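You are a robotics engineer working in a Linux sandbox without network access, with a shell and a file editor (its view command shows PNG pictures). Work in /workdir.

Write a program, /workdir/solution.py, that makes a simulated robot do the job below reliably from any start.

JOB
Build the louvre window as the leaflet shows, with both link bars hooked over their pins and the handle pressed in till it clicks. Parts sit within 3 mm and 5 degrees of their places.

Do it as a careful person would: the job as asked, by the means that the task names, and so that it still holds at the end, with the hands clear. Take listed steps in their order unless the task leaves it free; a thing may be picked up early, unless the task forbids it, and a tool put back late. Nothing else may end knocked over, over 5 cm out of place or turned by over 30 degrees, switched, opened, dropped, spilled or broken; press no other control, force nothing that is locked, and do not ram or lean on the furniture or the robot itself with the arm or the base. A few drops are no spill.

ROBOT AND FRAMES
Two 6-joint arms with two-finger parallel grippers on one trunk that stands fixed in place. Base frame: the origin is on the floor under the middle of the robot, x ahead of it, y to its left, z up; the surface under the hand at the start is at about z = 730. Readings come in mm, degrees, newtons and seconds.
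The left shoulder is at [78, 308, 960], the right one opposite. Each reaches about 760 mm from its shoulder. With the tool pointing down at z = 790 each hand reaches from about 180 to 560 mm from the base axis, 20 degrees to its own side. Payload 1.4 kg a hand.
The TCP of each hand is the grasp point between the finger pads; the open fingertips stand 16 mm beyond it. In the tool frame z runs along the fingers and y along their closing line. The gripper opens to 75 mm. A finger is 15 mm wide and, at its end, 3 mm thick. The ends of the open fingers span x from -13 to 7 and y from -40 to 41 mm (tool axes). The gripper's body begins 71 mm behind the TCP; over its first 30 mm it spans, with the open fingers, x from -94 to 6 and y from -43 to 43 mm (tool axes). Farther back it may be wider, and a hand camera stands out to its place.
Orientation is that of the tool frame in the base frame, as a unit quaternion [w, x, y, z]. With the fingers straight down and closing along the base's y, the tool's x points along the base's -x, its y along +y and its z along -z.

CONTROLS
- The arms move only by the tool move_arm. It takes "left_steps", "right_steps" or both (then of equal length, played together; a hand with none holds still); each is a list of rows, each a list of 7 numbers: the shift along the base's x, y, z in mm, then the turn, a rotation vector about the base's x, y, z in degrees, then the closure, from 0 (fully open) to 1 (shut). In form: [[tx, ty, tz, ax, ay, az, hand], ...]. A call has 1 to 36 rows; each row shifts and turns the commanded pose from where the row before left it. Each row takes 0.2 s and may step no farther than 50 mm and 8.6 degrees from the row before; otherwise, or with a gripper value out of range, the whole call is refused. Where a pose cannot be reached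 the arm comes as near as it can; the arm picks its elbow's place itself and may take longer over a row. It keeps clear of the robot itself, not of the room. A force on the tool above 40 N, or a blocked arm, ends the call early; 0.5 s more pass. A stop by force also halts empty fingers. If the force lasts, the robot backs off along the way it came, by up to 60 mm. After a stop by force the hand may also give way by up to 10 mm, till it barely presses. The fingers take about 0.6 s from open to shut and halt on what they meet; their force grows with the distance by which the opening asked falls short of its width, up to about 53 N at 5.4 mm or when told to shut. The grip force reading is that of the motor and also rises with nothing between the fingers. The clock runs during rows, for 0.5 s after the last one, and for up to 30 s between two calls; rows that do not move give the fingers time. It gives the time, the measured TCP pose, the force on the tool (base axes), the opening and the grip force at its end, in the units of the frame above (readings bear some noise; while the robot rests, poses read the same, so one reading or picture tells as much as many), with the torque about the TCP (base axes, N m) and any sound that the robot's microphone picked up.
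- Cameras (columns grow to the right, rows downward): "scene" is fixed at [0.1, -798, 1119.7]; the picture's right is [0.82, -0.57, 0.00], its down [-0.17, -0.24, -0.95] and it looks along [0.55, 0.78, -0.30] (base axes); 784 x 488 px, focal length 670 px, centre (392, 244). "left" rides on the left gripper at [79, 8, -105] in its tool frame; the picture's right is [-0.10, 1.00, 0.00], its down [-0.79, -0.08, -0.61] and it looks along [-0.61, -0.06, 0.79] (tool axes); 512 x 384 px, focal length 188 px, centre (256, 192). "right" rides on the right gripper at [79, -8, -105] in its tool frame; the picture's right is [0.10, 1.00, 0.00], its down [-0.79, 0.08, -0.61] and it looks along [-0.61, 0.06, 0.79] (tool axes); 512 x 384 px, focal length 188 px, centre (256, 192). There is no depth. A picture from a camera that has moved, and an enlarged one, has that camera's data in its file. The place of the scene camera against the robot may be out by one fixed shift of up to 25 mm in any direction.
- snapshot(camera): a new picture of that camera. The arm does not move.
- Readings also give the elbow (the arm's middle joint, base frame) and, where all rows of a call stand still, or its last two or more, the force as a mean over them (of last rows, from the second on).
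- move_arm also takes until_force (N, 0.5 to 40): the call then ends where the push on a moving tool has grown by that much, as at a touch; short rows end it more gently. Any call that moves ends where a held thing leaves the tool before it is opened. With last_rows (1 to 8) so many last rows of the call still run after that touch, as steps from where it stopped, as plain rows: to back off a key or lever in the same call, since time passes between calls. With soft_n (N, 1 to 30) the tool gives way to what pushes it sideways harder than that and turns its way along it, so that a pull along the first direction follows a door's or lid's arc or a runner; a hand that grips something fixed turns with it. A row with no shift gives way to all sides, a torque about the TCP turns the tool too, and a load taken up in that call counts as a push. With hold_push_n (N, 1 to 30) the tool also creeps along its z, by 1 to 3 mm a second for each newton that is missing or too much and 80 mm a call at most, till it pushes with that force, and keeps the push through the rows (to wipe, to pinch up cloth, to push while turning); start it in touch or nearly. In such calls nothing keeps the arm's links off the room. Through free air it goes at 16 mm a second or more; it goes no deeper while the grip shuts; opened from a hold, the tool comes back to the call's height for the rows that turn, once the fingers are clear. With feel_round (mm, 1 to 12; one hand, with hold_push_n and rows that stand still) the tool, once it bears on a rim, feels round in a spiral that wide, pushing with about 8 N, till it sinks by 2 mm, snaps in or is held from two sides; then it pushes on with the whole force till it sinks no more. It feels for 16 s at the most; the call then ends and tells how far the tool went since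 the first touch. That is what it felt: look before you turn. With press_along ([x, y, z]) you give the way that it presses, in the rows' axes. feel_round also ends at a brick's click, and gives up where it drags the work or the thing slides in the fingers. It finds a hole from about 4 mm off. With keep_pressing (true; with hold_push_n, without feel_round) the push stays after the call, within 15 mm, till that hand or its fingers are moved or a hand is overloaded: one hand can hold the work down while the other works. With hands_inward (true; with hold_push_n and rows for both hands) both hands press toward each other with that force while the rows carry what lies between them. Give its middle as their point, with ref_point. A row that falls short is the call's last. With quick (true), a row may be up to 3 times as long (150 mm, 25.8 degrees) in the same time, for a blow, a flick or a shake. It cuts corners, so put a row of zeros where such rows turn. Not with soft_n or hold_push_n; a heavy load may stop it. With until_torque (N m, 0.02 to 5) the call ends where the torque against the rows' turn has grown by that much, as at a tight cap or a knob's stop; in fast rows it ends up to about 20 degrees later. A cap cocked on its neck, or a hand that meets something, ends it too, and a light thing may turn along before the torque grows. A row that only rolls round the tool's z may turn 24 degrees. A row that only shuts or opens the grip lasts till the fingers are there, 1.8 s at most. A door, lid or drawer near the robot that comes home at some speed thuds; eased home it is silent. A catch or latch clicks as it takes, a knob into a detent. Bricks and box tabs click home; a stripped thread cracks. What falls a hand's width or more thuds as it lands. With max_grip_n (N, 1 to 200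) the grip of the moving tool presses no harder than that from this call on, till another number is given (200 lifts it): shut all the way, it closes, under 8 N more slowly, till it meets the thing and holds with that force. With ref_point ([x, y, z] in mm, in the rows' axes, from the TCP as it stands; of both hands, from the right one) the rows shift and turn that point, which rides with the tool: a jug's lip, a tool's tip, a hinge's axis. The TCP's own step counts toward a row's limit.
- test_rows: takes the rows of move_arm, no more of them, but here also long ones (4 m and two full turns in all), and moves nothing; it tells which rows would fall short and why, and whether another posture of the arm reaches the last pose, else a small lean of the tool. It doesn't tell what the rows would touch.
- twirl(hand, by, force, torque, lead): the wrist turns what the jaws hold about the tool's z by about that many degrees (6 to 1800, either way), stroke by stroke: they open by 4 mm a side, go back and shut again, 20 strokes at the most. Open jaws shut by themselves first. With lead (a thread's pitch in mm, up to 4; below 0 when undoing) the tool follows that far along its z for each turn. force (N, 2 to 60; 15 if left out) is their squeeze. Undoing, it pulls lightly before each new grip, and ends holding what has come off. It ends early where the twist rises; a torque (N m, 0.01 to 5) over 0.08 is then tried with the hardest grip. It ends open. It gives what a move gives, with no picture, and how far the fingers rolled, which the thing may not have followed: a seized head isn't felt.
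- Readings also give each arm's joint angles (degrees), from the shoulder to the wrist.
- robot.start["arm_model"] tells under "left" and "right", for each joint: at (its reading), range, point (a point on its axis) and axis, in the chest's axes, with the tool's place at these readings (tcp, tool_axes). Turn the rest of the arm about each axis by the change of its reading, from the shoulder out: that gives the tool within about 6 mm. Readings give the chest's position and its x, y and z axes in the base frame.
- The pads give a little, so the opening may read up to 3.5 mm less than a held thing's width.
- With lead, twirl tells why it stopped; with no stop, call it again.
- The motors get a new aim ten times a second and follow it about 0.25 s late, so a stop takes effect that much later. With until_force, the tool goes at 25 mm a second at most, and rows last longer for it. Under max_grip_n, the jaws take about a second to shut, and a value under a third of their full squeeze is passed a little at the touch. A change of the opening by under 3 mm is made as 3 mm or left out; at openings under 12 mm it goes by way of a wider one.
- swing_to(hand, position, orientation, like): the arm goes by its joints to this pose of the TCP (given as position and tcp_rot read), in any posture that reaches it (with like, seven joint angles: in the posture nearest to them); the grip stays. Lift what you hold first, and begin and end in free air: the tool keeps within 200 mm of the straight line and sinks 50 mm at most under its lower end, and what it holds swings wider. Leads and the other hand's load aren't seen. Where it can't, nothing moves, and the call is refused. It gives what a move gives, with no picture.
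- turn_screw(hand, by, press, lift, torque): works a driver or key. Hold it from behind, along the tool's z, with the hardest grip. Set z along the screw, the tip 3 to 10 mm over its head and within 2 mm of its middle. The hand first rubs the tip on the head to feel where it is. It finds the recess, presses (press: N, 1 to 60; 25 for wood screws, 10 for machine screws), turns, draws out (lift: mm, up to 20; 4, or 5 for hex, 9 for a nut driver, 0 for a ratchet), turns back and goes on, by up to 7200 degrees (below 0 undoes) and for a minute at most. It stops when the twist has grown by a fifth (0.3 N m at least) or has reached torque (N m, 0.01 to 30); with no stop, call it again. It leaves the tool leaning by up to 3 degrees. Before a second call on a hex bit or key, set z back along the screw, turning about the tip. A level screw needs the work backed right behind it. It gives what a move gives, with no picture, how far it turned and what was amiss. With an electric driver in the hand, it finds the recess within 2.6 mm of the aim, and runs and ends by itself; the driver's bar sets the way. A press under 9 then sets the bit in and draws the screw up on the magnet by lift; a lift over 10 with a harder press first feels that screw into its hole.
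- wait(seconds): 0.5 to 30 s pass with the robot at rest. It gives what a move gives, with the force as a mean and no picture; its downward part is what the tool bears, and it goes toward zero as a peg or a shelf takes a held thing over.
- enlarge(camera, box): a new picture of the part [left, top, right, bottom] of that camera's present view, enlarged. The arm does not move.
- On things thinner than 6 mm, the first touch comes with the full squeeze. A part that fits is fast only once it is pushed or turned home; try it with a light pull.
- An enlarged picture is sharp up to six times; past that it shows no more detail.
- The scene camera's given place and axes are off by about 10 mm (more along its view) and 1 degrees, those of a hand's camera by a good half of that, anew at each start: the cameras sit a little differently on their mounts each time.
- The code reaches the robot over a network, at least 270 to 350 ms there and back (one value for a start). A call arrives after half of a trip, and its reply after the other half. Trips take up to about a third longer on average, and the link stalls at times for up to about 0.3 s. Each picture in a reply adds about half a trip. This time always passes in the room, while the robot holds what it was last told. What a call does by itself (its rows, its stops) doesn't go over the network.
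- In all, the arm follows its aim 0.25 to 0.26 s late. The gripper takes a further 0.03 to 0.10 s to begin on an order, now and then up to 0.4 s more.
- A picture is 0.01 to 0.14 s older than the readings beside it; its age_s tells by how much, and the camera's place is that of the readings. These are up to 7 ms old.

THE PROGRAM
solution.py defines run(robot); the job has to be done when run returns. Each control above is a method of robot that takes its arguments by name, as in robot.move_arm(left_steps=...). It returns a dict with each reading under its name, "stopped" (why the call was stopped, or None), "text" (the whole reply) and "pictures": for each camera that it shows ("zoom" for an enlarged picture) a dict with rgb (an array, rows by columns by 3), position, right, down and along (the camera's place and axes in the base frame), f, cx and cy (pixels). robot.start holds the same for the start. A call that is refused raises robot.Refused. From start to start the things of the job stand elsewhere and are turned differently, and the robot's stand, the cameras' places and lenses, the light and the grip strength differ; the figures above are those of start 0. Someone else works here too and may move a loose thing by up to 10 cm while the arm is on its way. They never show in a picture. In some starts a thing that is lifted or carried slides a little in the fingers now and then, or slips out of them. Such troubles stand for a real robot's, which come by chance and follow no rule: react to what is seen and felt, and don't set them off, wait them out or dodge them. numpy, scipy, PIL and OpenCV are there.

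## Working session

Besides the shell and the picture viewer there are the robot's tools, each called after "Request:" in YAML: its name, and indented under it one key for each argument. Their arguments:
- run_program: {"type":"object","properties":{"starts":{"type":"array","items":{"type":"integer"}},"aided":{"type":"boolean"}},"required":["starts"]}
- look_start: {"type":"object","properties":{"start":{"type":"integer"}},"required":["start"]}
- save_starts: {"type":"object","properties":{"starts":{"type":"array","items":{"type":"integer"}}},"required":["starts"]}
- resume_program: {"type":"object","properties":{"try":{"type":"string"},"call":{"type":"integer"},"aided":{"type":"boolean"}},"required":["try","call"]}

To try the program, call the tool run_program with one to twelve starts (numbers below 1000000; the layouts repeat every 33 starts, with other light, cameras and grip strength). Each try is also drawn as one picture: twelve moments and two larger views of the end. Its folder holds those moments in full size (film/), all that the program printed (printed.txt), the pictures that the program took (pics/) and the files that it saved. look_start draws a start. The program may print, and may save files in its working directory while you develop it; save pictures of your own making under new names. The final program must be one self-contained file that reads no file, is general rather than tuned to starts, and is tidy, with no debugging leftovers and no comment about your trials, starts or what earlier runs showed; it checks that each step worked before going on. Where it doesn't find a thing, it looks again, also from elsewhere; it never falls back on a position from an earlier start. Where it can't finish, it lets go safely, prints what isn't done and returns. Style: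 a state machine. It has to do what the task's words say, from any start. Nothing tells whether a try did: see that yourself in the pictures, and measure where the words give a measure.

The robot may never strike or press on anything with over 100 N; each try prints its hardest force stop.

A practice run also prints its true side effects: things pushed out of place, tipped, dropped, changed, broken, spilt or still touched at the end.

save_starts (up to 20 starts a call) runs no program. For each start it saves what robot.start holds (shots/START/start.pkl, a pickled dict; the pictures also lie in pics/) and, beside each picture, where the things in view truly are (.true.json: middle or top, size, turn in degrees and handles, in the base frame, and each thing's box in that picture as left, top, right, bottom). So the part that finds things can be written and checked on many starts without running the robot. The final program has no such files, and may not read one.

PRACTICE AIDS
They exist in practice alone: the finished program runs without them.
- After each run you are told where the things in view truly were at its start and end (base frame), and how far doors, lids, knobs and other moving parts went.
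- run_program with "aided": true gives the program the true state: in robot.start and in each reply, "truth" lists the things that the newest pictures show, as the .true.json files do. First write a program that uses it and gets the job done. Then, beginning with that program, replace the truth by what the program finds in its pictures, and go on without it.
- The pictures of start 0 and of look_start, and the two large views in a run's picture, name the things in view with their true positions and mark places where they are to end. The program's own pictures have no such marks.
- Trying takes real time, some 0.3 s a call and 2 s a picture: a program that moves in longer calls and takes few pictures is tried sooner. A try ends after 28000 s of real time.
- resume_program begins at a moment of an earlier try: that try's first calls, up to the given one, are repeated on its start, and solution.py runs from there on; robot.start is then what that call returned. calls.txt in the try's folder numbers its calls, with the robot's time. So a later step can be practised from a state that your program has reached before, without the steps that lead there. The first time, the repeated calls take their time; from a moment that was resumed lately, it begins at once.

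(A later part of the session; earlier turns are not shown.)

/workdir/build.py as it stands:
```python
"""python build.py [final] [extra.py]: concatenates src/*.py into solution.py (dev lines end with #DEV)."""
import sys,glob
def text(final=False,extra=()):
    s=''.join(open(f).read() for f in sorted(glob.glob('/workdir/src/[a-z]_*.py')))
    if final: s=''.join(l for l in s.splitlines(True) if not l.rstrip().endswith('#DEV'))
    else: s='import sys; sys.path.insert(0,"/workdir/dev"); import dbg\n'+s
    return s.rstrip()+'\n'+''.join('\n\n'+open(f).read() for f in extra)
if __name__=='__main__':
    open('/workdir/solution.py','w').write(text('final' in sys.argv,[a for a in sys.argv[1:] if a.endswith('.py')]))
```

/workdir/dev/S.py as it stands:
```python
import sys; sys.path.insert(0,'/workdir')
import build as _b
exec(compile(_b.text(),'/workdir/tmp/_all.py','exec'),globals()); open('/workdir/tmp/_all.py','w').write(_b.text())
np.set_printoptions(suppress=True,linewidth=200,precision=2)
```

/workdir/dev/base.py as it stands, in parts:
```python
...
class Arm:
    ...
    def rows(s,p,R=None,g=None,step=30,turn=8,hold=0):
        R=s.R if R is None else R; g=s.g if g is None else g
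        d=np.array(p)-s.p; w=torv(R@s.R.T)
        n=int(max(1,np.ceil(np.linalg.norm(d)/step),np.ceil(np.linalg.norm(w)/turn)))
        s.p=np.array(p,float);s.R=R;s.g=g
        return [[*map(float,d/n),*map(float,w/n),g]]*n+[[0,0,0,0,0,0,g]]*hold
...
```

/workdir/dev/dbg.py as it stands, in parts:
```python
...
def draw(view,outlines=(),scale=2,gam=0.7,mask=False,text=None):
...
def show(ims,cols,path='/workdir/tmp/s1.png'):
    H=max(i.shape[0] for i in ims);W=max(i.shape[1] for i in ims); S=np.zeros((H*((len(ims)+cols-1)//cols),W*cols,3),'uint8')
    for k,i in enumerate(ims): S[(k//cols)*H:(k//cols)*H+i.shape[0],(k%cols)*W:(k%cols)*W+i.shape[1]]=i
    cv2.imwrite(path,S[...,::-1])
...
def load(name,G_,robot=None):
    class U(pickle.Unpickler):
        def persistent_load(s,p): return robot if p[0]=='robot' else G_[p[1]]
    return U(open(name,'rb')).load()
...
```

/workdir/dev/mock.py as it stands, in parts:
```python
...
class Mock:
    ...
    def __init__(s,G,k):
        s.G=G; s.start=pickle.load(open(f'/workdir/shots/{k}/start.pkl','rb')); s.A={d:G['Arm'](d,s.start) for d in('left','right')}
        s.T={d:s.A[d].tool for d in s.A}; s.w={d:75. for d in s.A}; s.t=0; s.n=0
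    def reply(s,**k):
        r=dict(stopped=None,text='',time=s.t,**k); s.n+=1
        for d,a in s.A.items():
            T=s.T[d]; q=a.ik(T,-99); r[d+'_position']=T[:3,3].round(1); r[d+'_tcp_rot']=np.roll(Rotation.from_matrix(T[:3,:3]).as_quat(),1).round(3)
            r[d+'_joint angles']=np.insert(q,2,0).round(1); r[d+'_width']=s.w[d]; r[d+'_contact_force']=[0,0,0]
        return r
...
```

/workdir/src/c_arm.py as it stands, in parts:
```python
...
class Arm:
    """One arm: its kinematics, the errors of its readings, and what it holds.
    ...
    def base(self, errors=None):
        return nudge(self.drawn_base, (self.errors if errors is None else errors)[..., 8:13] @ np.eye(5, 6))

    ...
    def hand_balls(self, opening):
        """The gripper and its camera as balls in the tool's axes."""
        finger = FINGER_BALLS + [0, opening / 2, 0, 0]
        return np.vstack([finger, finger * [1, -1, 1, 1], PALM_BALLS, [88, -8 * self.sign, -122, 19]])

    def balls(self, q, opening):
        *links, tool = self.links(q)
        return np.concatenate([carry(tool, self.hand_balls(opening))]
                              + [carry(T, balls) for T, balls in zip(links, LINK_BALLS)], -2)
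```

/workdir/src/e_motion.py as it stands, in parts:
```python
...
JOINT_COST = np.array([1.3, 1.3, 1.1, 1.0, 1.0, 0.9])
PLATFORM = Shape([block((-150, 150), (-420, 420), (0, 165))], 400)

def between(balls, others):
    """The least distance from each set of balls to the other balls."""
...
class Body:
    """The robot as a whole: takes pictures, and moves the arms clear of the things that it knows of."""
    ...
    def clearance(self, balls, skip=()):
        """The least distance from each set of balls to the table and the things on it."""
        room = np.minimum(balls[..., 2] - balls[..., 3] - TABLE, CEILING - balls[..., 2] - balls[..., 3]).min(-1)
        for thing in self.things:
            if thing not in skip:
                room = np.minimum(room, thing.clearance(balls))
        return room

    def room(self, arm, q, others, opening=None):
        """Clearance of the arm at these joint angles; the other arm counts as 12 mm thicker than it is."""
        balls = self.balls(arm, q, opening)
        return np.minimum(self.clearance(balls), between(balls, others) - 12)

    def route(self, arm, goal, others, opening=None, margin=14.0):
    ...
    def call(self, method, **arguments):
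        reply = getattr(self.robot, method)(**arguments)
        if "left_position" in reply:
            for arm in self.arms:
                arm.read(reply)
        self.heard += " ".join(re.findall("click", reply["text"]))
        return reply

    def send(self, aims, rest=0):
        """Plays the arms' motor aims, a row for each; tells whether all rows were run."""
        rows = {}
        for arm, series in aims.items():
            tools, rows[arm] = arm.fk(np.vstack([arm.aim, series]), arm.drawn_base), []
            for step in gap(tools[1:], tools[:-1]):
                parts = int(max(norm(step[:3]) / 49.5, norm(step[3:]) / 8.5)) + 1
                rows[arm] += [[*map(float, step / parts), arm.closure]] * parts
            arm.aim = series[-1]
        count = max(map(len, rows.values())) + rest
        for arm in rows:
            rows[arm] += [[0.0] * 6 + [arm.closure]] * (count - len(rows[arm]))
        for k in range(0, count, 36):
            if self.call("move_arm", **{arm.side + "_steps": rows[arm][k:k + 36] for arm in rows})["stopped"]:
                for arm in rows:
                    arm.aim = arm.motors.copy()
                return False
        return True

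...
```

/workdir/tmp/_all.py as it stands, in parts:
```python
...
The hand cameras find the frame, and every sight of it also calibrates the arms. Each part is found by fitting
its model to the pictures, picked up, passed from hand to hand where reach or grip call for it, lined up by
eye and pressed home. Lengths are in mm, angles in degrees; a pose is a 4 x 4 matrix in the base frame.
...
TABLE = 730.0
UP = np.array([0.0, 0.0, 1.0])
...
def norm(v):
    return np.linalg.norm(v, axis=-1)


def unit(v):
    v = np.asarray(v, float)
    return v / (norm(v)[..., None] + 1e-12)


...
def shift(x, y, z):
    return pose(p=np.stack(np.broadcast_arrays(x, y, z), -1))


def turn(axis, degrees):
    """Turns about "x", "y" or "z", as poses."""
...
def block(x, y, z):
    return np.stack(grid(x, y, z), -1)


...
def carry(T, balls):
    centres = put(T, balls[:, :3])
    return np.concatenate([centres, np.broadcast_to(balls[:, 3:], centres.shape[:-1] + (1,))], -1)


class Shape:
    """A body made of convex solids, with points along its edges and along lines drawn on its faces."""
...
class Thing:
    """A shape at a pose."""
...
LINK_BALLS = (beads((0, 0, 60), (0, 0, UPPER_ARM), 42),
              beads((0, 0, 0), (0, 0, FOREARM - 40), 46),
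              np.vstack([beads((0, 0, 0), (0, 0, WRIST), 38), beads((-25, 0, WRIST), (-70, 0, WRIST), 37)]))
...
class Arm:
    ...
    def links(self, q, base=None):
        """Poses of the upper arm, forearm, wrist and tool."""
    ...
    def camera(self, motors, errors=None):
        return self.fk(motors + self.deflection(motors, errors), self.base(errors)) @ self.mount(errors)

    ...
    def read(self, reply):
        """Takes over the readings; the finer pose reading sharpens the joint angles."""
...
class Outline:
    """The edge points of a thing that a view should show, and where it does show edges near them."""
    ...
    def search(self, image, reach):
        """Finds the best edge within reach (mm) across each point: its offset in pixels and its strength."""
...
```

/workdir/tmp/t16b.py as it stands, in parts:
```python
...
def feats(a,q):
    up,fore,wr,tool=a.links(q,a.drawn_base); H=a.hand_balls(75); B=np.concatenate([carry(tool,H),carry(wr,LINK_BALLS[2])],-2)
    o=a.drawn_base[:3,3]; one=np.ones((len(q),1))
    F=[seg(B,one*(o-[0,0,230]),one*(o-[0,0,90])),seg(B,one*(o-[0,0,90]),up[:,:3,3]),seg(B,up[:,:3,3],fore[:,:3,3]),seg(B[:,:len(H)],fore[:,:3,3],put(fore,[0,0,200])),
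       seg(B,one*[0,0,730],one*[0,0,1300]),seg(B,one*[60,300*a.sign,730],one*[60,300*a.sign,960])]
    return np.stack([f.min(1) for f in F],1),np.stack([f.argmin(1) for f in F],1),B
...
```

```bash
cd /workdir && cat > tmp/t16c.py <<'E'
exec(open('tmp/t16b.py').read().split('free=[];bad=[]')[0])
Bf=[];Bb=[];Ff=[];Fb=[];Q=[]
for side,path,n in D:
    F,I,B=feats(A[side],path); B=np.concatenate([B,carry(A[side].links(path,A[side].drawn_base)[1],LINK_BALLS[1])],-2)
    m=n or 37
    Bf.append(B[max(1,m-8):m]); Ff.append(F[max(1,m-8):m])
    if n: Bb.append(B[n]); Fb.append(F[n]); Q.append(path[n])
Bf=np.vstack(Bf);Bb=np.array(Bb);Ff=np.vstack(Ff);Fb=np.array(Fb)
def box(B,X,Y,Z,Z0=0):
    o=np.stack([B[...,0]-X,np.abs(B[...,1])-Y,np.maximum(B[...,2]-Z,Z0-B[...,2])],-1)
    return (norm(np.maximum(o,0))+np.minimum(o.max(-1),0)-B[...,3])
res=[]
for X in range(100,230,10):
  for Y in (340,370,400,430,460):
    for Z in (850,870,880,890,900,910):
        f=box(Bf,X,Y,Z).min(1); b=box(Bb,X,Y,Z).min(1); t=np.sort(f)[5]
        res.append(((b<t).sum(),X,Y,Z,t))
for r in sorted(res)[::-1][:10]: print(r)
_,X,Y,Z,t=max(res); b=box(Bb,X,Y,Z); f=box(Bf,X,Y,Z)
print(np.sort(f.min(1))[:30].round())
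for k in np.argsort(b.min(1)):
    if b[k].min()>t+3: print(b[k].min().round(),b[k].argmin(),Bb[k][b[k].argmin()].round(),Fb[k][:5].round(),Q[k].round())
E
python tmp/t16c.py
```

```text
(np.int64(48), 160, 400, 850, np.float64(-0.16374412310580055))
(np.int64(46), 160, 370, 850, np.float64(-0.16374412310580055))
(np.int64(46), 160, 340, 850, np.float64(-0.16374412310580055))
(np.int64(44), 150, 400, 850, np.float64(6.147743376791823))
(np.int64(43), 150, 370, 850, np.float64(6.249733585327135))
(np.int64(43), 150, 340, 850, np.float64(6.249733585327135))
(np.int64(42), 150, 430, 850, np.float64(5.844264747452826))
(np.int64(40), 160, 430, 850, np.float64(-0.9317121957393226))
(np.int64(39), 180, 400, 870, np.float64(-21.44204847600105))
(np.int64(38), 180, 370, 870, np.float64(-21.44204847600105))
[-6. -6. -3. -1. -1. -0.  0.  1.  2.  2.  2.  3.  3.  3.  3.  3.  3.  3.  3.  3.  3.  3.  3.  3.  4.  4.  4.  4.  4.  4.]
3.0 56 [ 165. -129.  856.    4.] [115.  84.  84.  84. 166.] [ 59.   2. 143.  25. 116.  -8.]
3.0 63 [162. 127. 855.   2.] [199. 140. 108.  64. 185.] [ 50.  20. 114.  64.  89.  -9.]
3.0 4 [165. 175. 852.   2.] [ 82.  52.  54.  67. 150.] [ 59. -25. 149.  60.  85. -84.]
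4.0 1 [ 164. -210.  853.    2.] [134. 134. 107.  62. 226.] [ 38.  22. 121.  67.  94. -24.]
4.0 63 [ 162. -296.  855.    2.] [101.  97.  99.  65. 190.] [ 29.  13. 134.  62. 112.  59.]
4.0 78 [ 166. -215.  854.    3.] [ 97.  72.  72.  76. 150.] [ 28. -47. 161.  43.  96.  82.]
4.0 155 [107. 242. 873.  19.] [ 56.  53.  85.  75. 246.] [ 26.  37. 139.  48. 136.  48.]
4.0 102 [168.  60. 857.   6.] [206. 137. 122.  90. 114.] [ 66. -10. 154.  -1.  96. -62.]
4.0 155 [ 106. -324.  873.   19.] [ 33.  31.  74.  84. 322.] [-12.  15. 152.  29. 157.  34.]
5.0 155 [ 122. -236.  874.   19.] [ 70.  68.  95.  87. 247.] [  4.   8. 157.  12.  92.  31.]
5.0 155 [156. 188. 874.  19.] [129. 114. 103.  93. 150.] [ 64. -14. 160. -12. 169.  20.]
5.0 62 [178. -41. 850.  13.] [210. 154. 123.  81.  76.] [ 79.  19. 131.  37. 154. -29.]
6.0 39 [167. 217. 859.   6.] [ 99.  81.  35.  63. 221.] [ -2.  28. 137.  68.  37.  -0.]
6.0 63 [154.  44. 858.   2.] [194. 163. 163.  69.  63.] [ 74.   4. 124.  56. 114.  70.]
6.0 4 [146. 118. 858.   2.] [156. 127. 127.  81.  99.] [ 47. -25. 151.  32.  80.  81.]
6.0 4 [ 146. -235.  858.    2.] [102.  78.  79.  68. 144.] [ 65. -10. 144.  58.  97. -76.]
6.0 67 [155. 201. 858.   2.] [126. 122.  77.  60. 208.] [ 47.  19. 122.  70. 101.  -8.]
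6.0 63 [165. -22. 856.   2.] [233. 212. 196.  79.  28.] [ 86.   8. 126.  39. 133.  73.]
6.0 49 [164.   9. 868.  12.] [204. 143. 127.  89.  88.] [ 77.   6. 153. -33. 126. -84.]
6.0 4 [ 152. -333.  858.    2.] [ 70.  48.  54.  69. 243.] [ 35. -26. 155.  56. 113. -56.]
6.0 4 [ 146. -155.  858.    2.] [157. 132.  93.  61. 173.] [ 54.  19. 118.  68.  95. -12.]
7.0 67 [161. 196. 859.   2.] [114. 104.  81.  58. 199.] [ 39.  12. 125.  73. 101.  32.]
7.0 111 [176. -74. 861.  12.] [184. 123. 106.  82. 101.] [ 39.  14. 146.   7.  13.  53.]
8.0 67 [148. 189. 860.   2.] [130. 110.  67.  60. 204.] [ 46.  16. 123.  70.  98.  -2.]
9.0 150 [178. 293. 873.  20.] [ 46.  29.  45.  55. 256.] [ 31.  22. 146.  78. 130. -46.]
10.0 0 [ 172. -393.  848.    2.] [132.  52.  41.  72. 346.] [-13.  -2. 140.  52. 123.   1.]
12.0 49 [148. 257. 874.  12.] [ 77.  32.  32.  74. 179.] [  0. -53. 168.  49.  45.  61.]
15.0 55 [ 164. -397.  869.    4.] [ 90.  36.  36.  59. 309.] [-20.  15. 137.  73. 145.  57.]
15.0 150 [ 172. -345.  883.   20.] [ 57.  31.  44.  57. 277.] [-43.  12. 146.  76.  51.  62.]
17.0 4 [ 136. -350.  869.    2.] [ 81.  69.  25.  61. 319.] [ 11.   6. 140.  69. 123.   2.]
21.0 4 [167. 421. 854.   2.] [113. 103. 112.  52. 385.] [-29.  27. 116.  80.  90. -37.]
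21.0 4 [ 155. -266.  873.    2.] [ 88.  62.  36.  58. 231.] [ 36.  -8. 138.  73. 115.  33.]
21.0 112 [ 34. -57. 883.  12.] [326. 301. 214.  80.   9.] [ 99.  24. 107.  37. 128. -74.]
21.0 4 [156. 215. 873.   2.] [ 89.  58.  32.  70. 239.] [-10. -22. 151.  56.  48.  15.]
22.0 67 [145. 301. 874.   2.] [ 73.  64.  33.  54. 222.] [ 42.  11. 137.  79. 125.  40.]
27.0 56 [ 176. -426.  835.    4.] [141. 104.  77.  52. 388.] [-29.  47. 117.  82. 148.  45.]
27.0 4 [ 103. -271.  879.    2.] [ 45.  39.  38.  60. 185.] [ 55.  -6. 142.  71. 105. -12.]
28.0 4 [158. 303. 880.   2.] [ 87.  72.  24.  59. 298.] [-25.  -0. 135.  72.  64.  -9.]
36.0 1 [ 168. -327.  888.    2.] [108.  61.  23.  56. 257.] [ 27.   2. 135.  77. 130.  32.]
39.0 63 [125. 192. 891.   2.] [ 86.  39.  39.  55. 115.] [ 75. -27. 141.  77. 119.  73.]
40.0 62 [ 165. -236.  902.   13.] [ 87.  47.  47.  65. 165.] [ -1. -35. 160.  66.  30. 106.]
40.0 112 [ 98. 209. 902.  12.] [ 86.  46.  44.  55. 123.] [ 70.   2. 141.  77. 120. -32.]
41.0 118 [105.  -5. 895.   4.] [231. 164. 143.  93. -28.] [100.   0. 148. -11. 162. 105.]
42.0 0 [145. 259. 894.   2.] [ 95.  41.  41.  64. 170.] [ 42. -39. 145.  65. 107.  64.]
47.0 150 [ 183. -249.  913.   20.] [ 74.  41.  47.  60. 175.] [  1.  -9. 149.  72.  44.  73.]
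48.0 63 [ 164. -313.  900.    2.] [107.  73.  34.  58. 291.] [-15. -16. 135.  73.  70. -16.]
52.0 0 [142. 208. 904.   2.] [106.  47.  47.  68. 199.] [ 20. -54. 150.  58.  71.  40.]
58.0 63 [ 194. -339.  900.    2.] [140.  56.  35.  67. 292.] [-16. -26. 138.  60.  80.   9.]
59.0 55 [ 189. -242.  907.    4.] [141.  67.  35.  65. 194.] [ 52.   6. 137.  64. 148.  13.]
60.0 112 [ 137. -270.  922.   12.] [ 85.  51.  51.  55. 198.] [-10. -14. 147.  79.  43.  37.]
61.0 0 [137. 291. 913.   2.] [ 86.  42.  42.  59. 215.] [  2. -33. 139.  71.  89.  41.]
61.0 118 [195. 210. 905.   4.] [115.  38.  36.  77. 215.] [ 46. -18. 145.  43. 131.   1.]
64.0 0 [  75. -118.  916.    2.] [ 91.  38.  38.  78. 106.] [ 60. -56. 154.  40.  70. -25.]
65.0 63 [189. 138. 911.   2.] [103.  38.  38.  81. 153.] [ 67. -49. 153.  33. 117. -11.]
68.0 63 [ 122. -221.  920.    2.] [108.  40.  40.  61. 147.] [ 85. -58. 146.  69. 114.  59.]
71.0 63 [188. 126. 917.   2.] [113.  34.  34.  77. 215.] [ 25. -30. 144.  41.  69.   5.]
71.0 0 [ 137. -363.  923.    2.] [110.  42.  42.  61. 299.] [ -7. -47. 142.  69. 112. -26.]
71.0 63 [133. -42. 923.   2.] [296. 251. 200.  50.  -1.] [ 94.  25.  88.  85. 137.  81.]
72.0 63 [ 148. -315.  924.    2.] [103.  43.  43.  59. 252.] [-30. -40. 139.  72.  86.  55.]
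74.0 0 [ 125. -190.  926.    2.] [100.  45.  43.  50. 124.] [ 75. -34. 136.  84. 118.  75.]
76.0 119 [113. -30. 930.   4.] [231. 180. 155.  85. -29.] [100.  11. 144. -53. 154. -67.]
83.0 67 [160.  42. 935.   2.] [228. 154. 136.  84. -27.] [100. -11. 137.  28. 144. -41.]
89.0 123 [169. 420. 950.  13.] [142.  71.  42.  82. 319.] [-10. -35. 160.  37. 170. -26.]
97.0 4 [ 159. -380.  949.    2.] [111.  39.  39.  56. 270.] [ 19. -40. 141.  76. 117. -80.]
98.0 0 [196. 248. 943.   2.] [127.  46.  42.  55. 244.] [-14. -39. 137.  78.  45. -50.]
98.0 155 [126. 347. 967.  19.] [107.  43.  43.  76. 314.] [-21. -41. 146.  44.  49. -26.]
106.0 0 [ 199. -154.  951.    2.] [111.  36.  36.  78. 198.] [ 47. -60. 149.  39.  99. -12.]
116.0 112 [ 124. -263.  978.   12.] [119.  43.  43.  59. 172.] [  6. -51. 143.  73.  56.  87.]
117.0 63 [ 190. -291.  965.    2.] [159.  86.  27.  54. 291.] [-38. -34. 132.  80.  47. -16.]
126.0 155 [127. 313. 995.  19.] [123.  40.  40.  71. 315.] [-16. -44. 140.  54. 143.  35.]
130.0 0 [243. 313. 953.   2.] [133.  41.  33.  70. 301.] [-11. -47. 139.  54.  70.  -4.]
147.0 155 [  88. -282. 1016.   19.] [131.  38.  37.  65. 257.] [ 27. -63. 136.  65. 149.  41.]
169.0 125 [  86.   -9. 1032.   13.] [310. 245. 174.  62. -30.] [100.  -4. 114.  49. 161. -55.]
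```

```bash
cd /workdir && python - <<'E'
import re
s=open('src/c_arm.py').read()
s=s.replace('''    def balls(self, q, opening):
        *links, tool = self.links(q)
        return np.concatenate([carry(tool, self.hand_balls(opening))]
                              + [carry(T, balls) for T, balls in zip(links, LINK_BALLS)], -2)
''','''    def balls(self, q, opening):
        """Upper arm, forearm, wrist and hand as balls, in this order."""
        return np.concatenate([carry(T, balls) for T, balls in
                               zip(self.links(q), [*LINK_BALLS, self.hand_balls(opening)])], -2)

    def own_room(self, q, balls):
        """The least distance from the wrist, the hand and its load to the arm's own base, upper arm and forearm."""
        upper, fore = (T[..., None, :3, 3] for T in self.links(q)[:2])
        balls, room = balls[..., len(LINK_BALLS[0]) + len(LINK_BALLS[1]):, :], (81 - q[..., 3] + self.errors[3]) * 4
        for a, b in ((self.base()[:3, 3] - 100 * UP, upper), (upper, fore)):
            share = np.clip(np.sum((balls[..., :3] - a) * unit(b - a), -1) / norm(b - a), 0, 1)
            room = np.minimum(room, (norm(balls[..., :3] - a - share[..., None] * (b - a)) - balls[..., 3]).min(-1) - 46)
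        return room
''')
open('src/c_arm.py','w').write(s)
s=open('src/e_motion.py').read()
s=s.replace("PLATFORM = Shape([block((-150, 150), (-420, 420), (0, 165))], 400)","PLATFORM = Shape([block((-150, 168), (-412, 412), (0, 130)), block((-150, 30), (-60, 60), (0, 600))], 400)")
s=s.replace("""        return np.minimum(self.clearance(balls), between(balls, others) - 12)
""","""        return np.min([self.clearance(balls), between(balls, others) - 12, arm.own_room(q, balls)], 0)
""")
s=s.replace('''            if self.call("move_arm", **{arm.side + "_steps": rows[arm][k:k + 36] for arm in rows})["stopped"]:
''','''            reply = self.call("move_arm", **{arm.side + "_steps": rows[arm][k:k + 36] for arm in rows})
            if reply["stopped"] or "out of reach" in reply["text"]:
                dbg.log("CUT", reply["stopped"], re.findall(".*out of reach.*", reply["text"]))  #DEV
''')
open('src/e_motion.py','w').write(s)
E
cat > tmp/t16d.py <<'E'
import sys,re,pickle; sys.path.insert(0,'dev')
from S import *
from mock import Mock
import S as SS
B=Body(Mock(vars(SS),0)); A={'left':B.left,'right':B.right}
bad=[];free=[]
for k in (36,37):
    for side,path,oq,txt in pickle.load(open(f'runs/016_start{k}/tests.pkl','rb')):
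        m=re.search(r'short: row (\d+)',txt); n=int(m[1]) if m else None; a=A[side]
        b=B.balls(a,path); r=np.c_[B.things[0].clearance(b),a.own_room(path,b)]
        free.append(r[1:n] if n else r[1:])
        if n: bad.append((r[n].min(),r[n],path[n]))
free=np.vstack(free); print(len(free),(free<0).sum(0))
for b in sorted(bad,key=lambda b:-b[0])[:16]: print(b[1:])
q=np.array([[ 0,0,90,x,90,0.] for x in (70,80,85)]); print(a.own_room(q,B.balls(a,q)))
E
python tmp/t16d.py; grep -c . runs/016_start36/out.txt; python - <<'E'
import pickle,re,numpy as np
np.set_printoptions(suppress=True,precision=0,linewidth=200)
n=0
for k in (36,37):
    for side,path,oq,txt in pickle.load(open(f'/workdir/runs/016_start{k}/tests.pkl','rb')):
        if path[-1,3]>80 and 'every' in txt: print(path[-1],end=' '); n+=1
E
```

```text
17282 [214 283]
(array([30.  ,  4.85]), array([-10.12, -14.08, 147.46,  78.87,  42.58,  36.92]))
(array([7.37, 2.07]), array([-29.42,  27.46, 116.31,  80.48,  89.8 , -36.95]))
(array([29.33,  1.25]), array([ -0.92, -34.86, 160.47,  65.57,  30.36, 105.66]))
(array([30.  ,  0.91]), array([ 19.65, -54.36, 149.74,  58.  ,  71.4 ,  40.35]))
(array([29.96, -2.01]), array([ 70.4 ,   1.8 , 140.86,  77.04, 120.43, -32.21]))
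(array([-2.33, 21.25]), array([ 46.08,  16.32, 123.  ,  69.6 ,  97.6 ,  -1.9 ]))
(array([30.  , -2.51]), array([-30.04, -39.97, 139.04,  71.53,  85.7 ,  55.26]))
(array([-2.58, 77.15]), array([ 79.48,  18.65, 130.52,  36.86, 154.04, -29.32]))
(array([30.  , -2.59]), array([  6.07, -50.62, 142.82,  72.74,  56.12,  86.86]))
(array([30.  , -3.13]), array([-20.7 , -40.59, 145.64,  44.25,  49.22, -26.02]))
(array([-3.16, 32.13]), array([ 38.94,  11.78, 125.41,  72.97, 101.15,  32.4 ]))
(array([-3.65, 47.34]), array([ 53.95,  18.67, 118.08,  67.89,  94.7 , -11.83]))
(array([30.  , -3.74]), array([  1.67, -33.09, 139.45,  71.01,  88.87,  41.3 ]))
(array([-3.76,  1.85]), array([ 34.62, -25.77, 155.2 ,  56.01, 113.19, -55.81]))
(array([30.  , -4.06]), array([-13.65, -39.01, 137.38,  77.74,  45.34, -49.81]))
(array([-4.2 , 31.38]), array([ 47.49,  19.16, 121.95,  69.96, 101.46,  -8.19]))
[ 44.   4. -16.]
261
[-41.  -6. 114.  80. 117. 111.] [ 43. -77. 130.  83. 105.  38.] [-12. -79. 125.  80.  38.  -8.] [ 82.  -5. 124.  86. 166.  54.] [ 90. -20. 105.  85. 154.  30.] [56. 37. 89. 82. 76. 84.] [ -28.  -52.  111.   86.   32. -104.] [-13.   1. 118.  83. 171. -82.] [ 32.  77.  38.  85. 105. -61.] [ 49.  -6. 126.  81. 107. 111.] [ 24. -59. 128.  82.  72.  81.] [ 34.  17. 101.  82.  18.  57.] [ 35. -16. 137.  85. 173. -34.] [-47. -22.  91.  82. 137.  65.] [ 24.  33. 111.  84. 142.  54.] [-20. -42.  98.  81.  78. -21.] [ 37. -37. 124.  83. 154.  35.] [   4.   -9.  124.   83.   23. -100.] [-49.  11.  89.  84.  71. -49.] 
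```

```bash
cd /workdir && python - <<'E'
s=open('src/c_arm.py').read()
s=s.replace("balls, room = balls[..., len(LINK_BALLS[0]) + len(LINK_BALLS[1]):, :], (81 - q[..., 3] + self.errors[3]) * 4","balls, room = balls[..., len(LINK_BALLS[0]) + len(LINK_BALLS[1]):, :], np.inf")
s=s.replace(".min(-1) - 46)",".min(-1) - 51)")
open('src/c_arm.py','w').write(s)
s=open('src/e_motion.py').read()
s=s.replace("block((-150, 168), (-412, 412), (0, 130))","block((-150, 169), (-425, 425), (0, 131))")
open('src/e_motion.py','w').write(s)
E
python tmp/t16d.py | head -5
cat > tmp/sv.py <<'E'
import sys; sys.path.insert(0,'dev')
from S import *; import S as SS
ims=[]
for k in sys.argv[1:]:
    S,V,tr=dbg.load(f'runs/{k}/data.pkl',vars(SS))
    ims+=[dbg.draw(v,scale=1,gam=.8) for v in V if getattr(v,'tag','')=='right']
dbg.show(ims,3)
E
python tmp/sv.py 015_start36 015_start38
```

```text
17282 [232 192]
(array([ 1.49, 25.92]), array([-29.13,  46.76, 116.92,  82.23, 147.91,  44.74]))
(array([30.  , -0.15]), array([-10.12, -14.08, 147.46,  78.87,  42.58,  36.92]))
(array([-3.33, 16.25]), array([ 46.08,  16.32, 123.  ,  69.6 ,  97.6 ,  -1.9 ]))
(array([-3.58, 72.15]), array([ 79.48,  18.65, 130.52,  36.86, 154.04, -29.32]))
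```

View /workdir/tmp/s1.png

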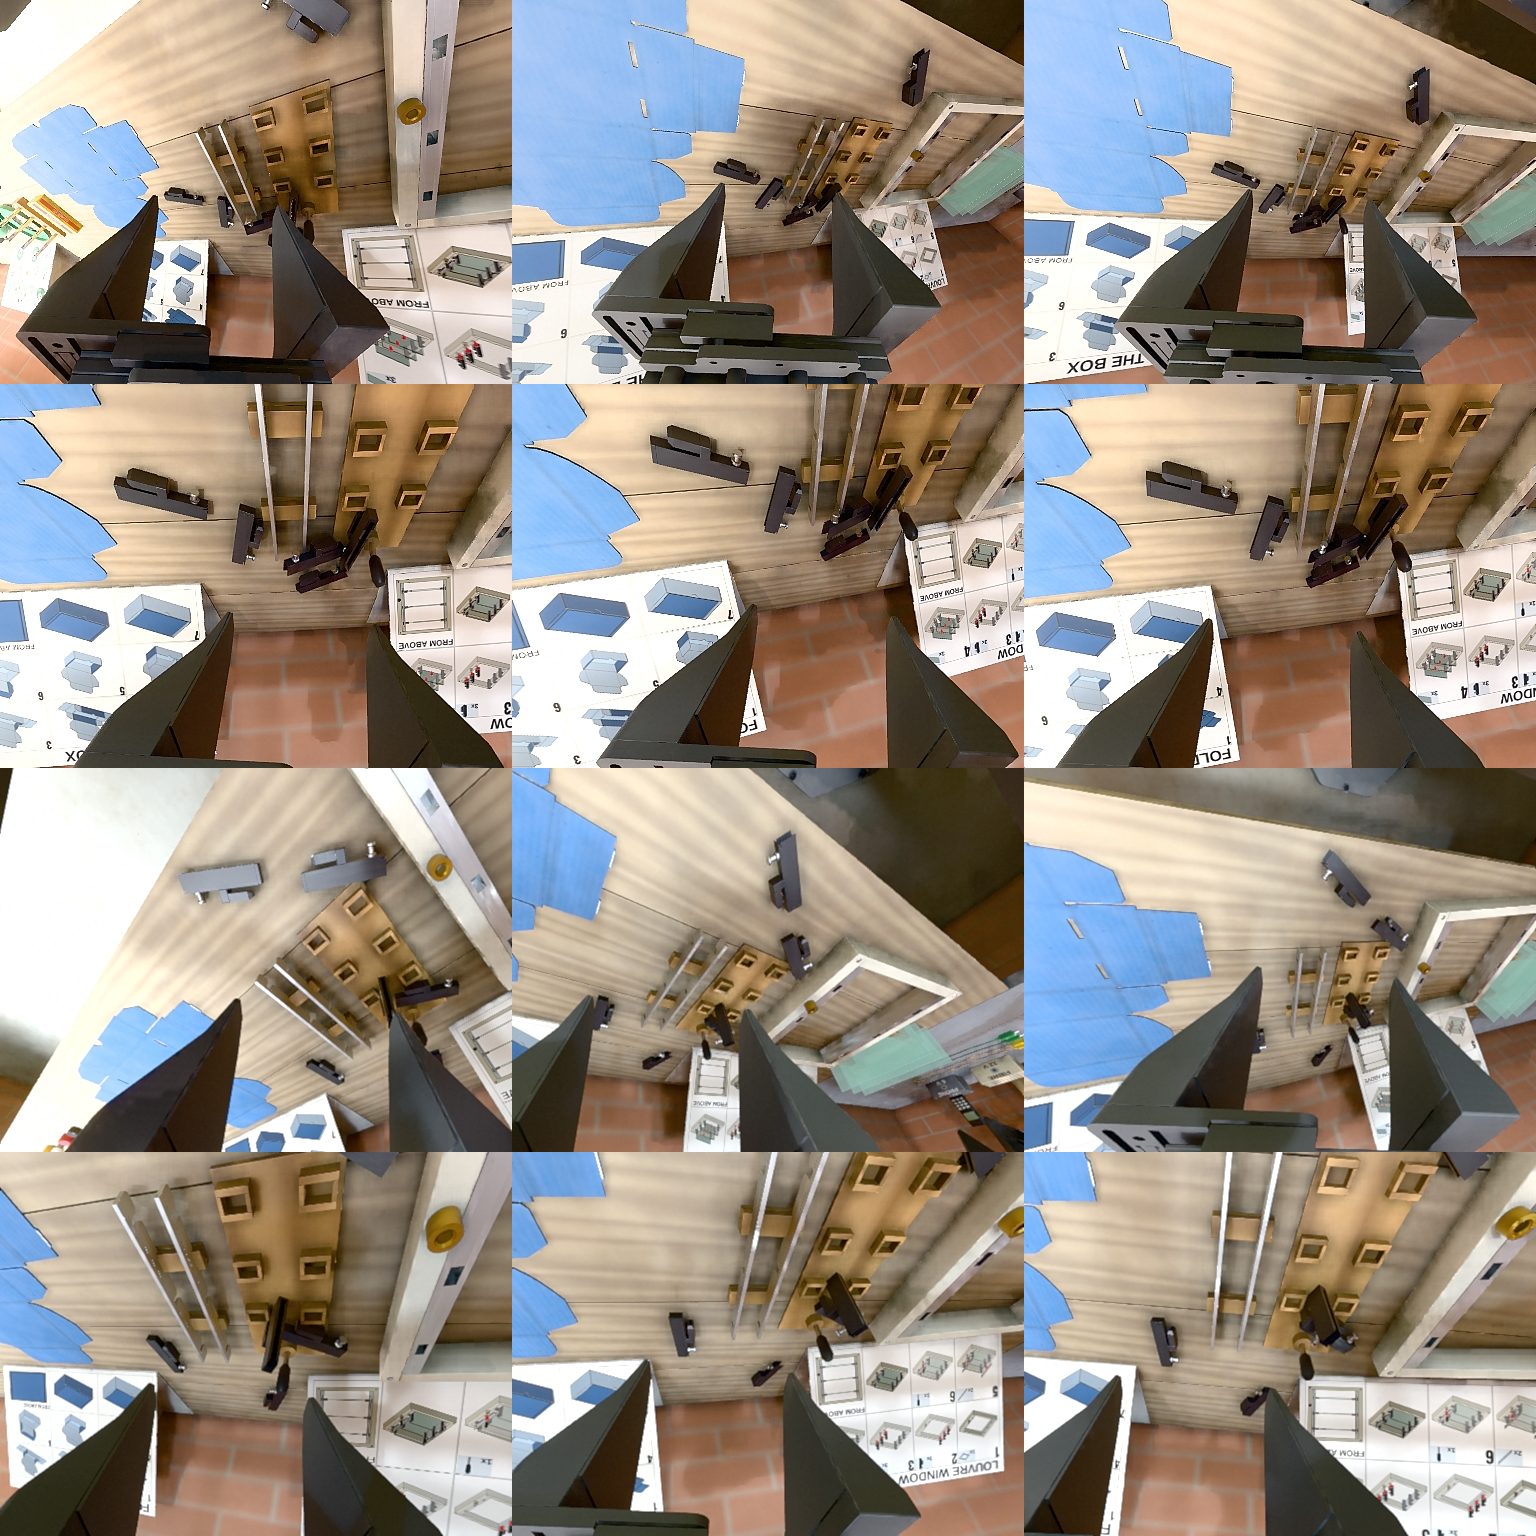

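```bash
cd /workdir && cat > tmp/m1.py <<'E'
import sys,pickle; sys.path.insert(0,'dev')
from S import *; import S as SS
def masks(rgb):
    im=cv2.GaussianBlur(rgb.astype(np.float32),(0,0),.8)
    r,g,b=np.moveaxis(np.log(im+8),-1,0)
    warm=r-b; 
    woody=(warm>0.2)&(g>np.log(70))
    ww=np.percentile(warm[woody],35); wl=np.median(g[woody])
    sig=lambda x:1/(1+np.exp(-np.clip(x,-20,20)))
    dark=sig((ww-0.2-warm+0.22*np.clip(wl-g-.5,0,2))/0.04)*sig((wl+.0-g)/0.1)*sig((warm+0.45)/.05)
    return dark,ww,wl
ims=[]
for k in map(int,sys.argv[1:]):
    st=pickle.load(open(f'shots/{k}/start.pkl','rb')); rgb=st['pictures']['right']['rgb'][:230,96:416]
    d,ww,wl=masks(rgb); a=rgb.copy(); cv2.putText(a,f'{k} {ww:.2f} {np.exp(wl):.0f}',(3,12),0,.4,(255,0,0))
    ims+=[a,np.repeat((d*255).astype('uint8')[...,None],3,2)]
dbg.show(ims,6)
E
python tmp/m1.py 1 2 3 5 6 8 9 10 11 12 13 14 15 16 17 18 19 20
```

```text
(no output)
```

View /workdir/tmp/s1.png

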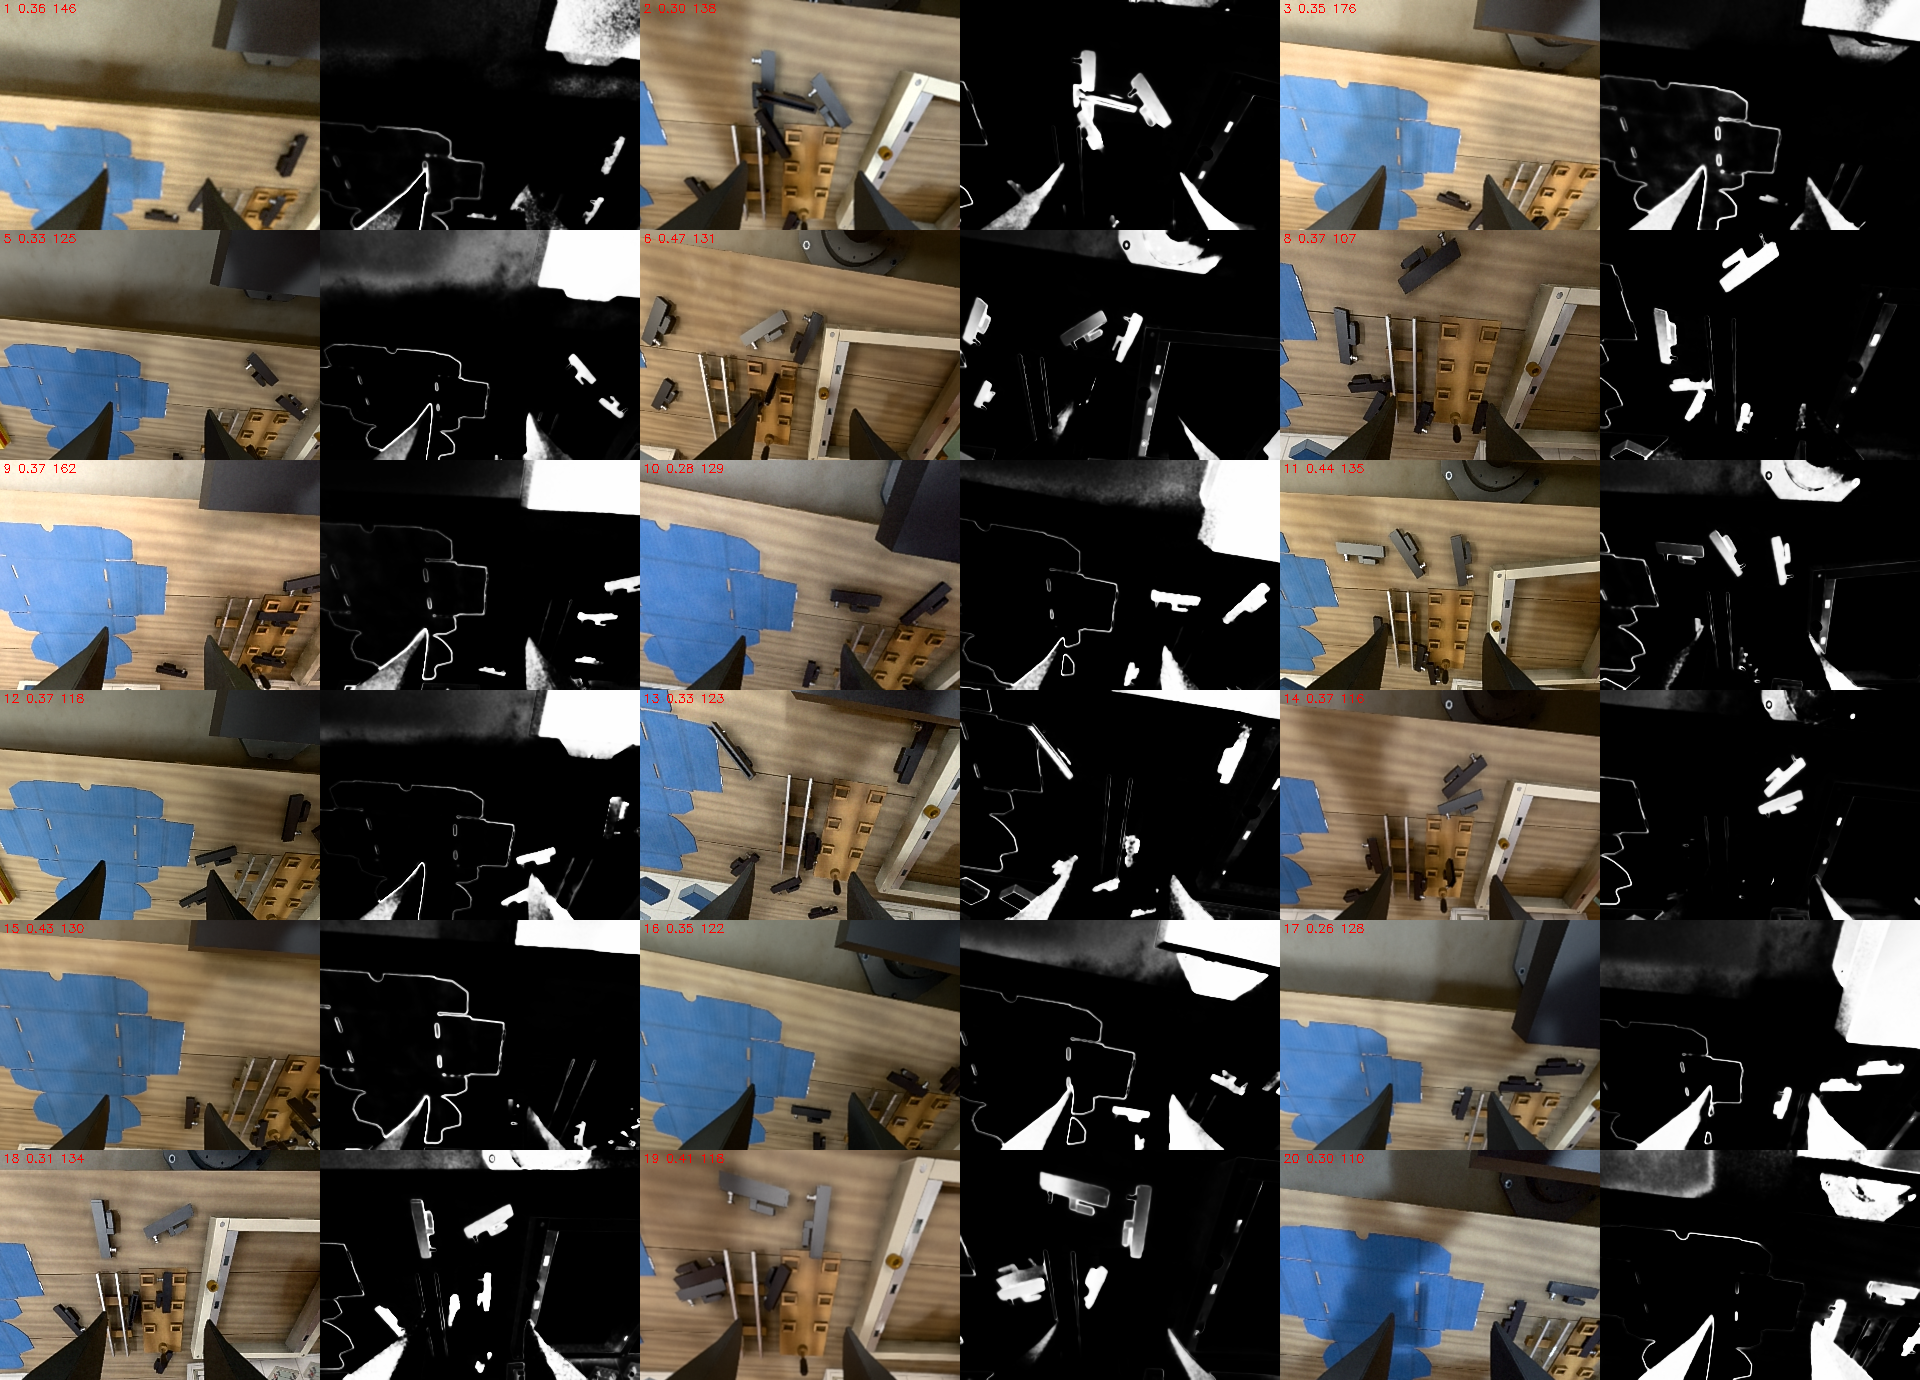

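```bash
cd /workdir && python - <<'E'
s=open('tmp/m1.py').read()
a=s.index("    r,g,b="); b=s.index("ims=[]")
s=s[:a]+'''    r,g,b=np.moveaxis(im,-1,0)
    warm=r-b
    woody=(warm>0.25*g)&(g>50)
    ww=np.median(warm[woody]); wl=np.median(g[woody])
    sig=lambda x:1/(1+np.exp(-np.clip(x,-20,20)))
    dark=sig((0.5-np.abs(warm/ww-0.03))/0.06)*sig((1.2-g/wl)/0.08)
    return dark,ww,np.log(wl)
'''+s[b:]
s=s.replace("rgb[:230,96:416]","rgb[:230,96:416]")
open('tmp/m1.py','w').write(s)
E
python tmp/m1.py 6 11 12 13 14 15 18 19 21 23 24 25 26 27 28 29 30 31; python -c "
import cv2; a=cv2.imread('tmp/s1.png'); cv2.imwrite('tmp/s1.png',cv2.resize(a,None,fx=.8,fy=.8,interpolation=cv2.INTER_AREA))"
```

```text
(no output)
```

View /workdir/tmp/s1.png

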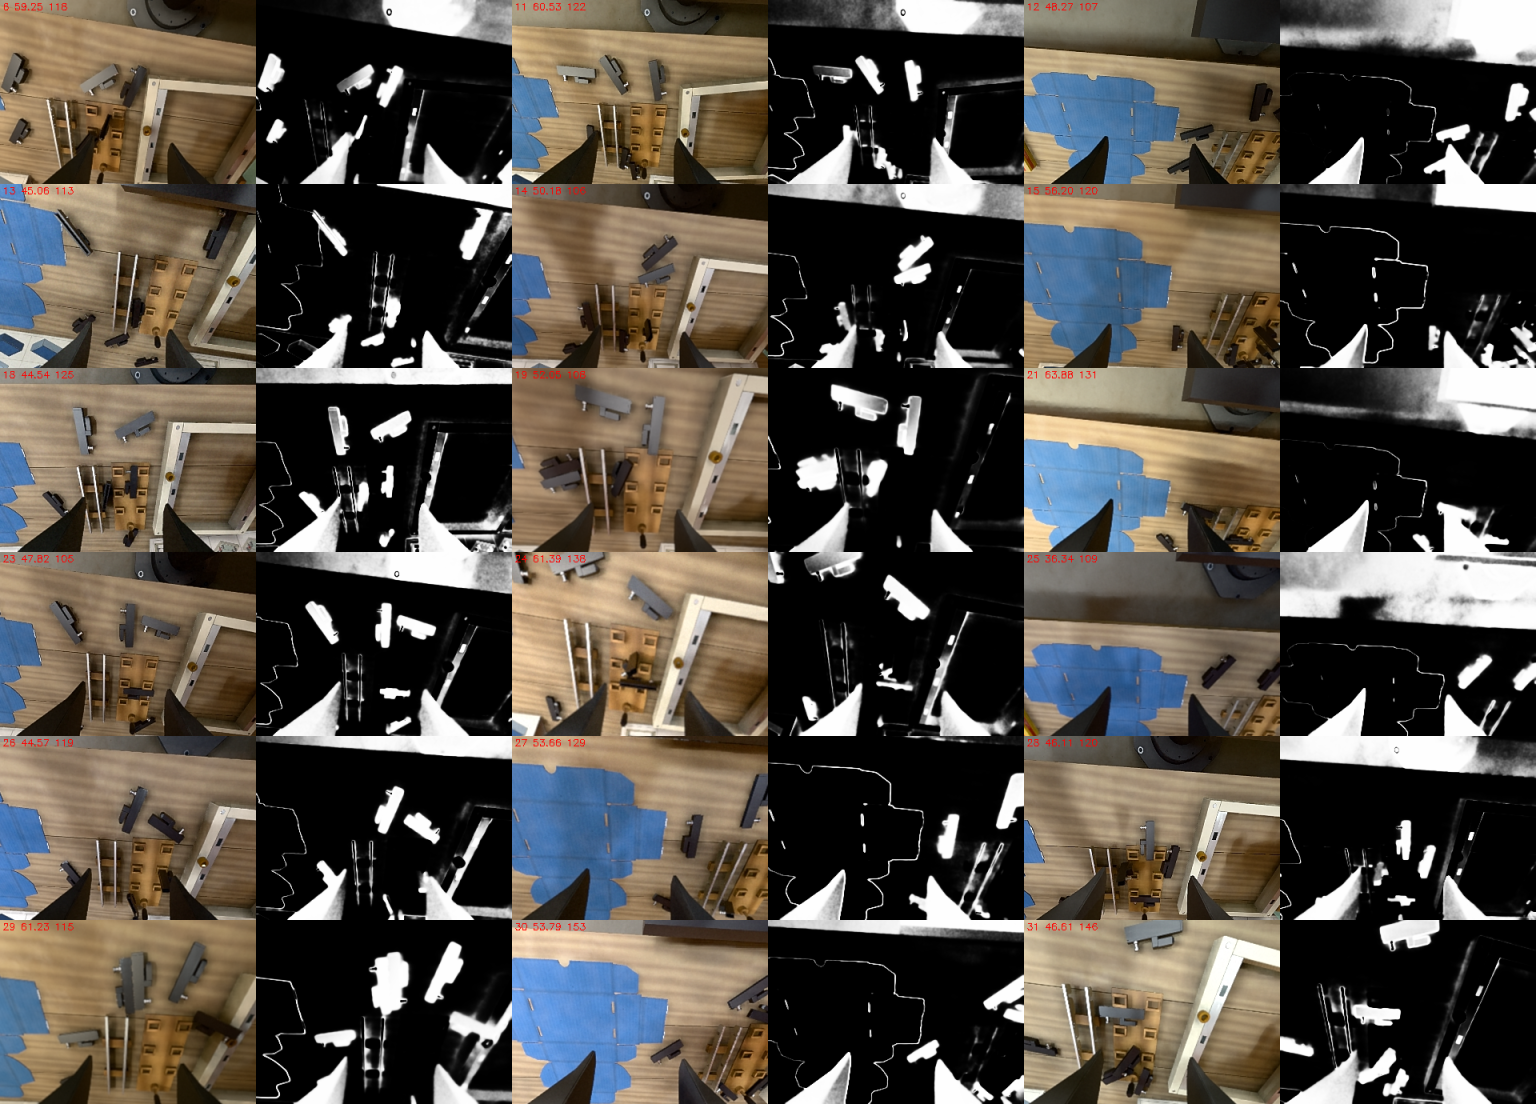

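```bash
cd /workdir && cat > tmp/l1.py <<'E'
import sys,pickle; sys.path.insert(0,'dev')
from S import *; import S as SS
ims=[]
for k,idx in (('015_start38',(0,1,3)),('015_start39',(0,1,3))):
    S,V,tr=dbg.load(f'runs/{k}/data.pkl',vars(SS))
    L=[t for t in tr if 'leaflet' in t['name']]; print(L)
    t=[t for t in L if 'louvre' in t['name']][0]
    T=shift(*t['centre'][:2],TABLE)@turn('z',t['yaw']+90)
    sh=Shape([np.vstack([block((-96.5,-94.5),(-210,210),[0]),block((35,37),(-210,210),[265])])],8)
    for i in idx:
        v=V[i]; v.T=v.arm.camera(v.motors); o=Outline(v,Thing(sh,T)); ims.append(dbg.draw(v,[o],1))
dbg.show(ims,3)
E
python tmp/l1.py; python - <<'E'
import json,glob
seen={}
for k in range(33):
    for f in glob.glob(f'/workdir/shots/{k}/pics/*.true.json'):
        d=json.load(open(f)); d=d if isinstance(d,list) else d.get('things',d)
        for t in d:
            n=t['name']
            if any(w in n for w in('slat','link bar','louvre frame','handle','mailer left','mailer right','mailer front')) : continue
            seen.setdefault(n,{})[k]=(t.get('centre'),t.get('size'),t.get('yaw'))
for n,v in seen.items():
    import numpy as np
    c=np.array([a[0] for a in v.values() if a[0]]); 
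    if len(c): print(n,len(v),c.min(0),c.max(0),list(v.values())[0][1:])
E
```

```text
[{'name': 'louvre leaflet', 'centre': [763.0, 39.0, 863.0], 'size': [420.0, 193.0, 265.0], 'yaw': -85.0, 'tilt': 0, 'foot_top_z': [730.0, 995.0]}]
[{'name': 'louvre leaflet', 'centre': [713.0, 9.0, 863.0], 'size': [420.0, 193.0, 265.0], 'yaw': -85.0, 'tilt': 0, 'foot_top_z': [730.0, 995.0]}]
green plug 5 [280. 579. 738.] [330. 679. 738.] ([16.0, 16.0, 50.0], 0.0)
louvre leaflet 5 [624. -30. 863.] [713.  66. 863.] ([420.0, 193.0, 265.0], -85.0)
pillow slip 1 [ 300.   93. 1458.] [ 300.   93. 1458.] (None, None)
```

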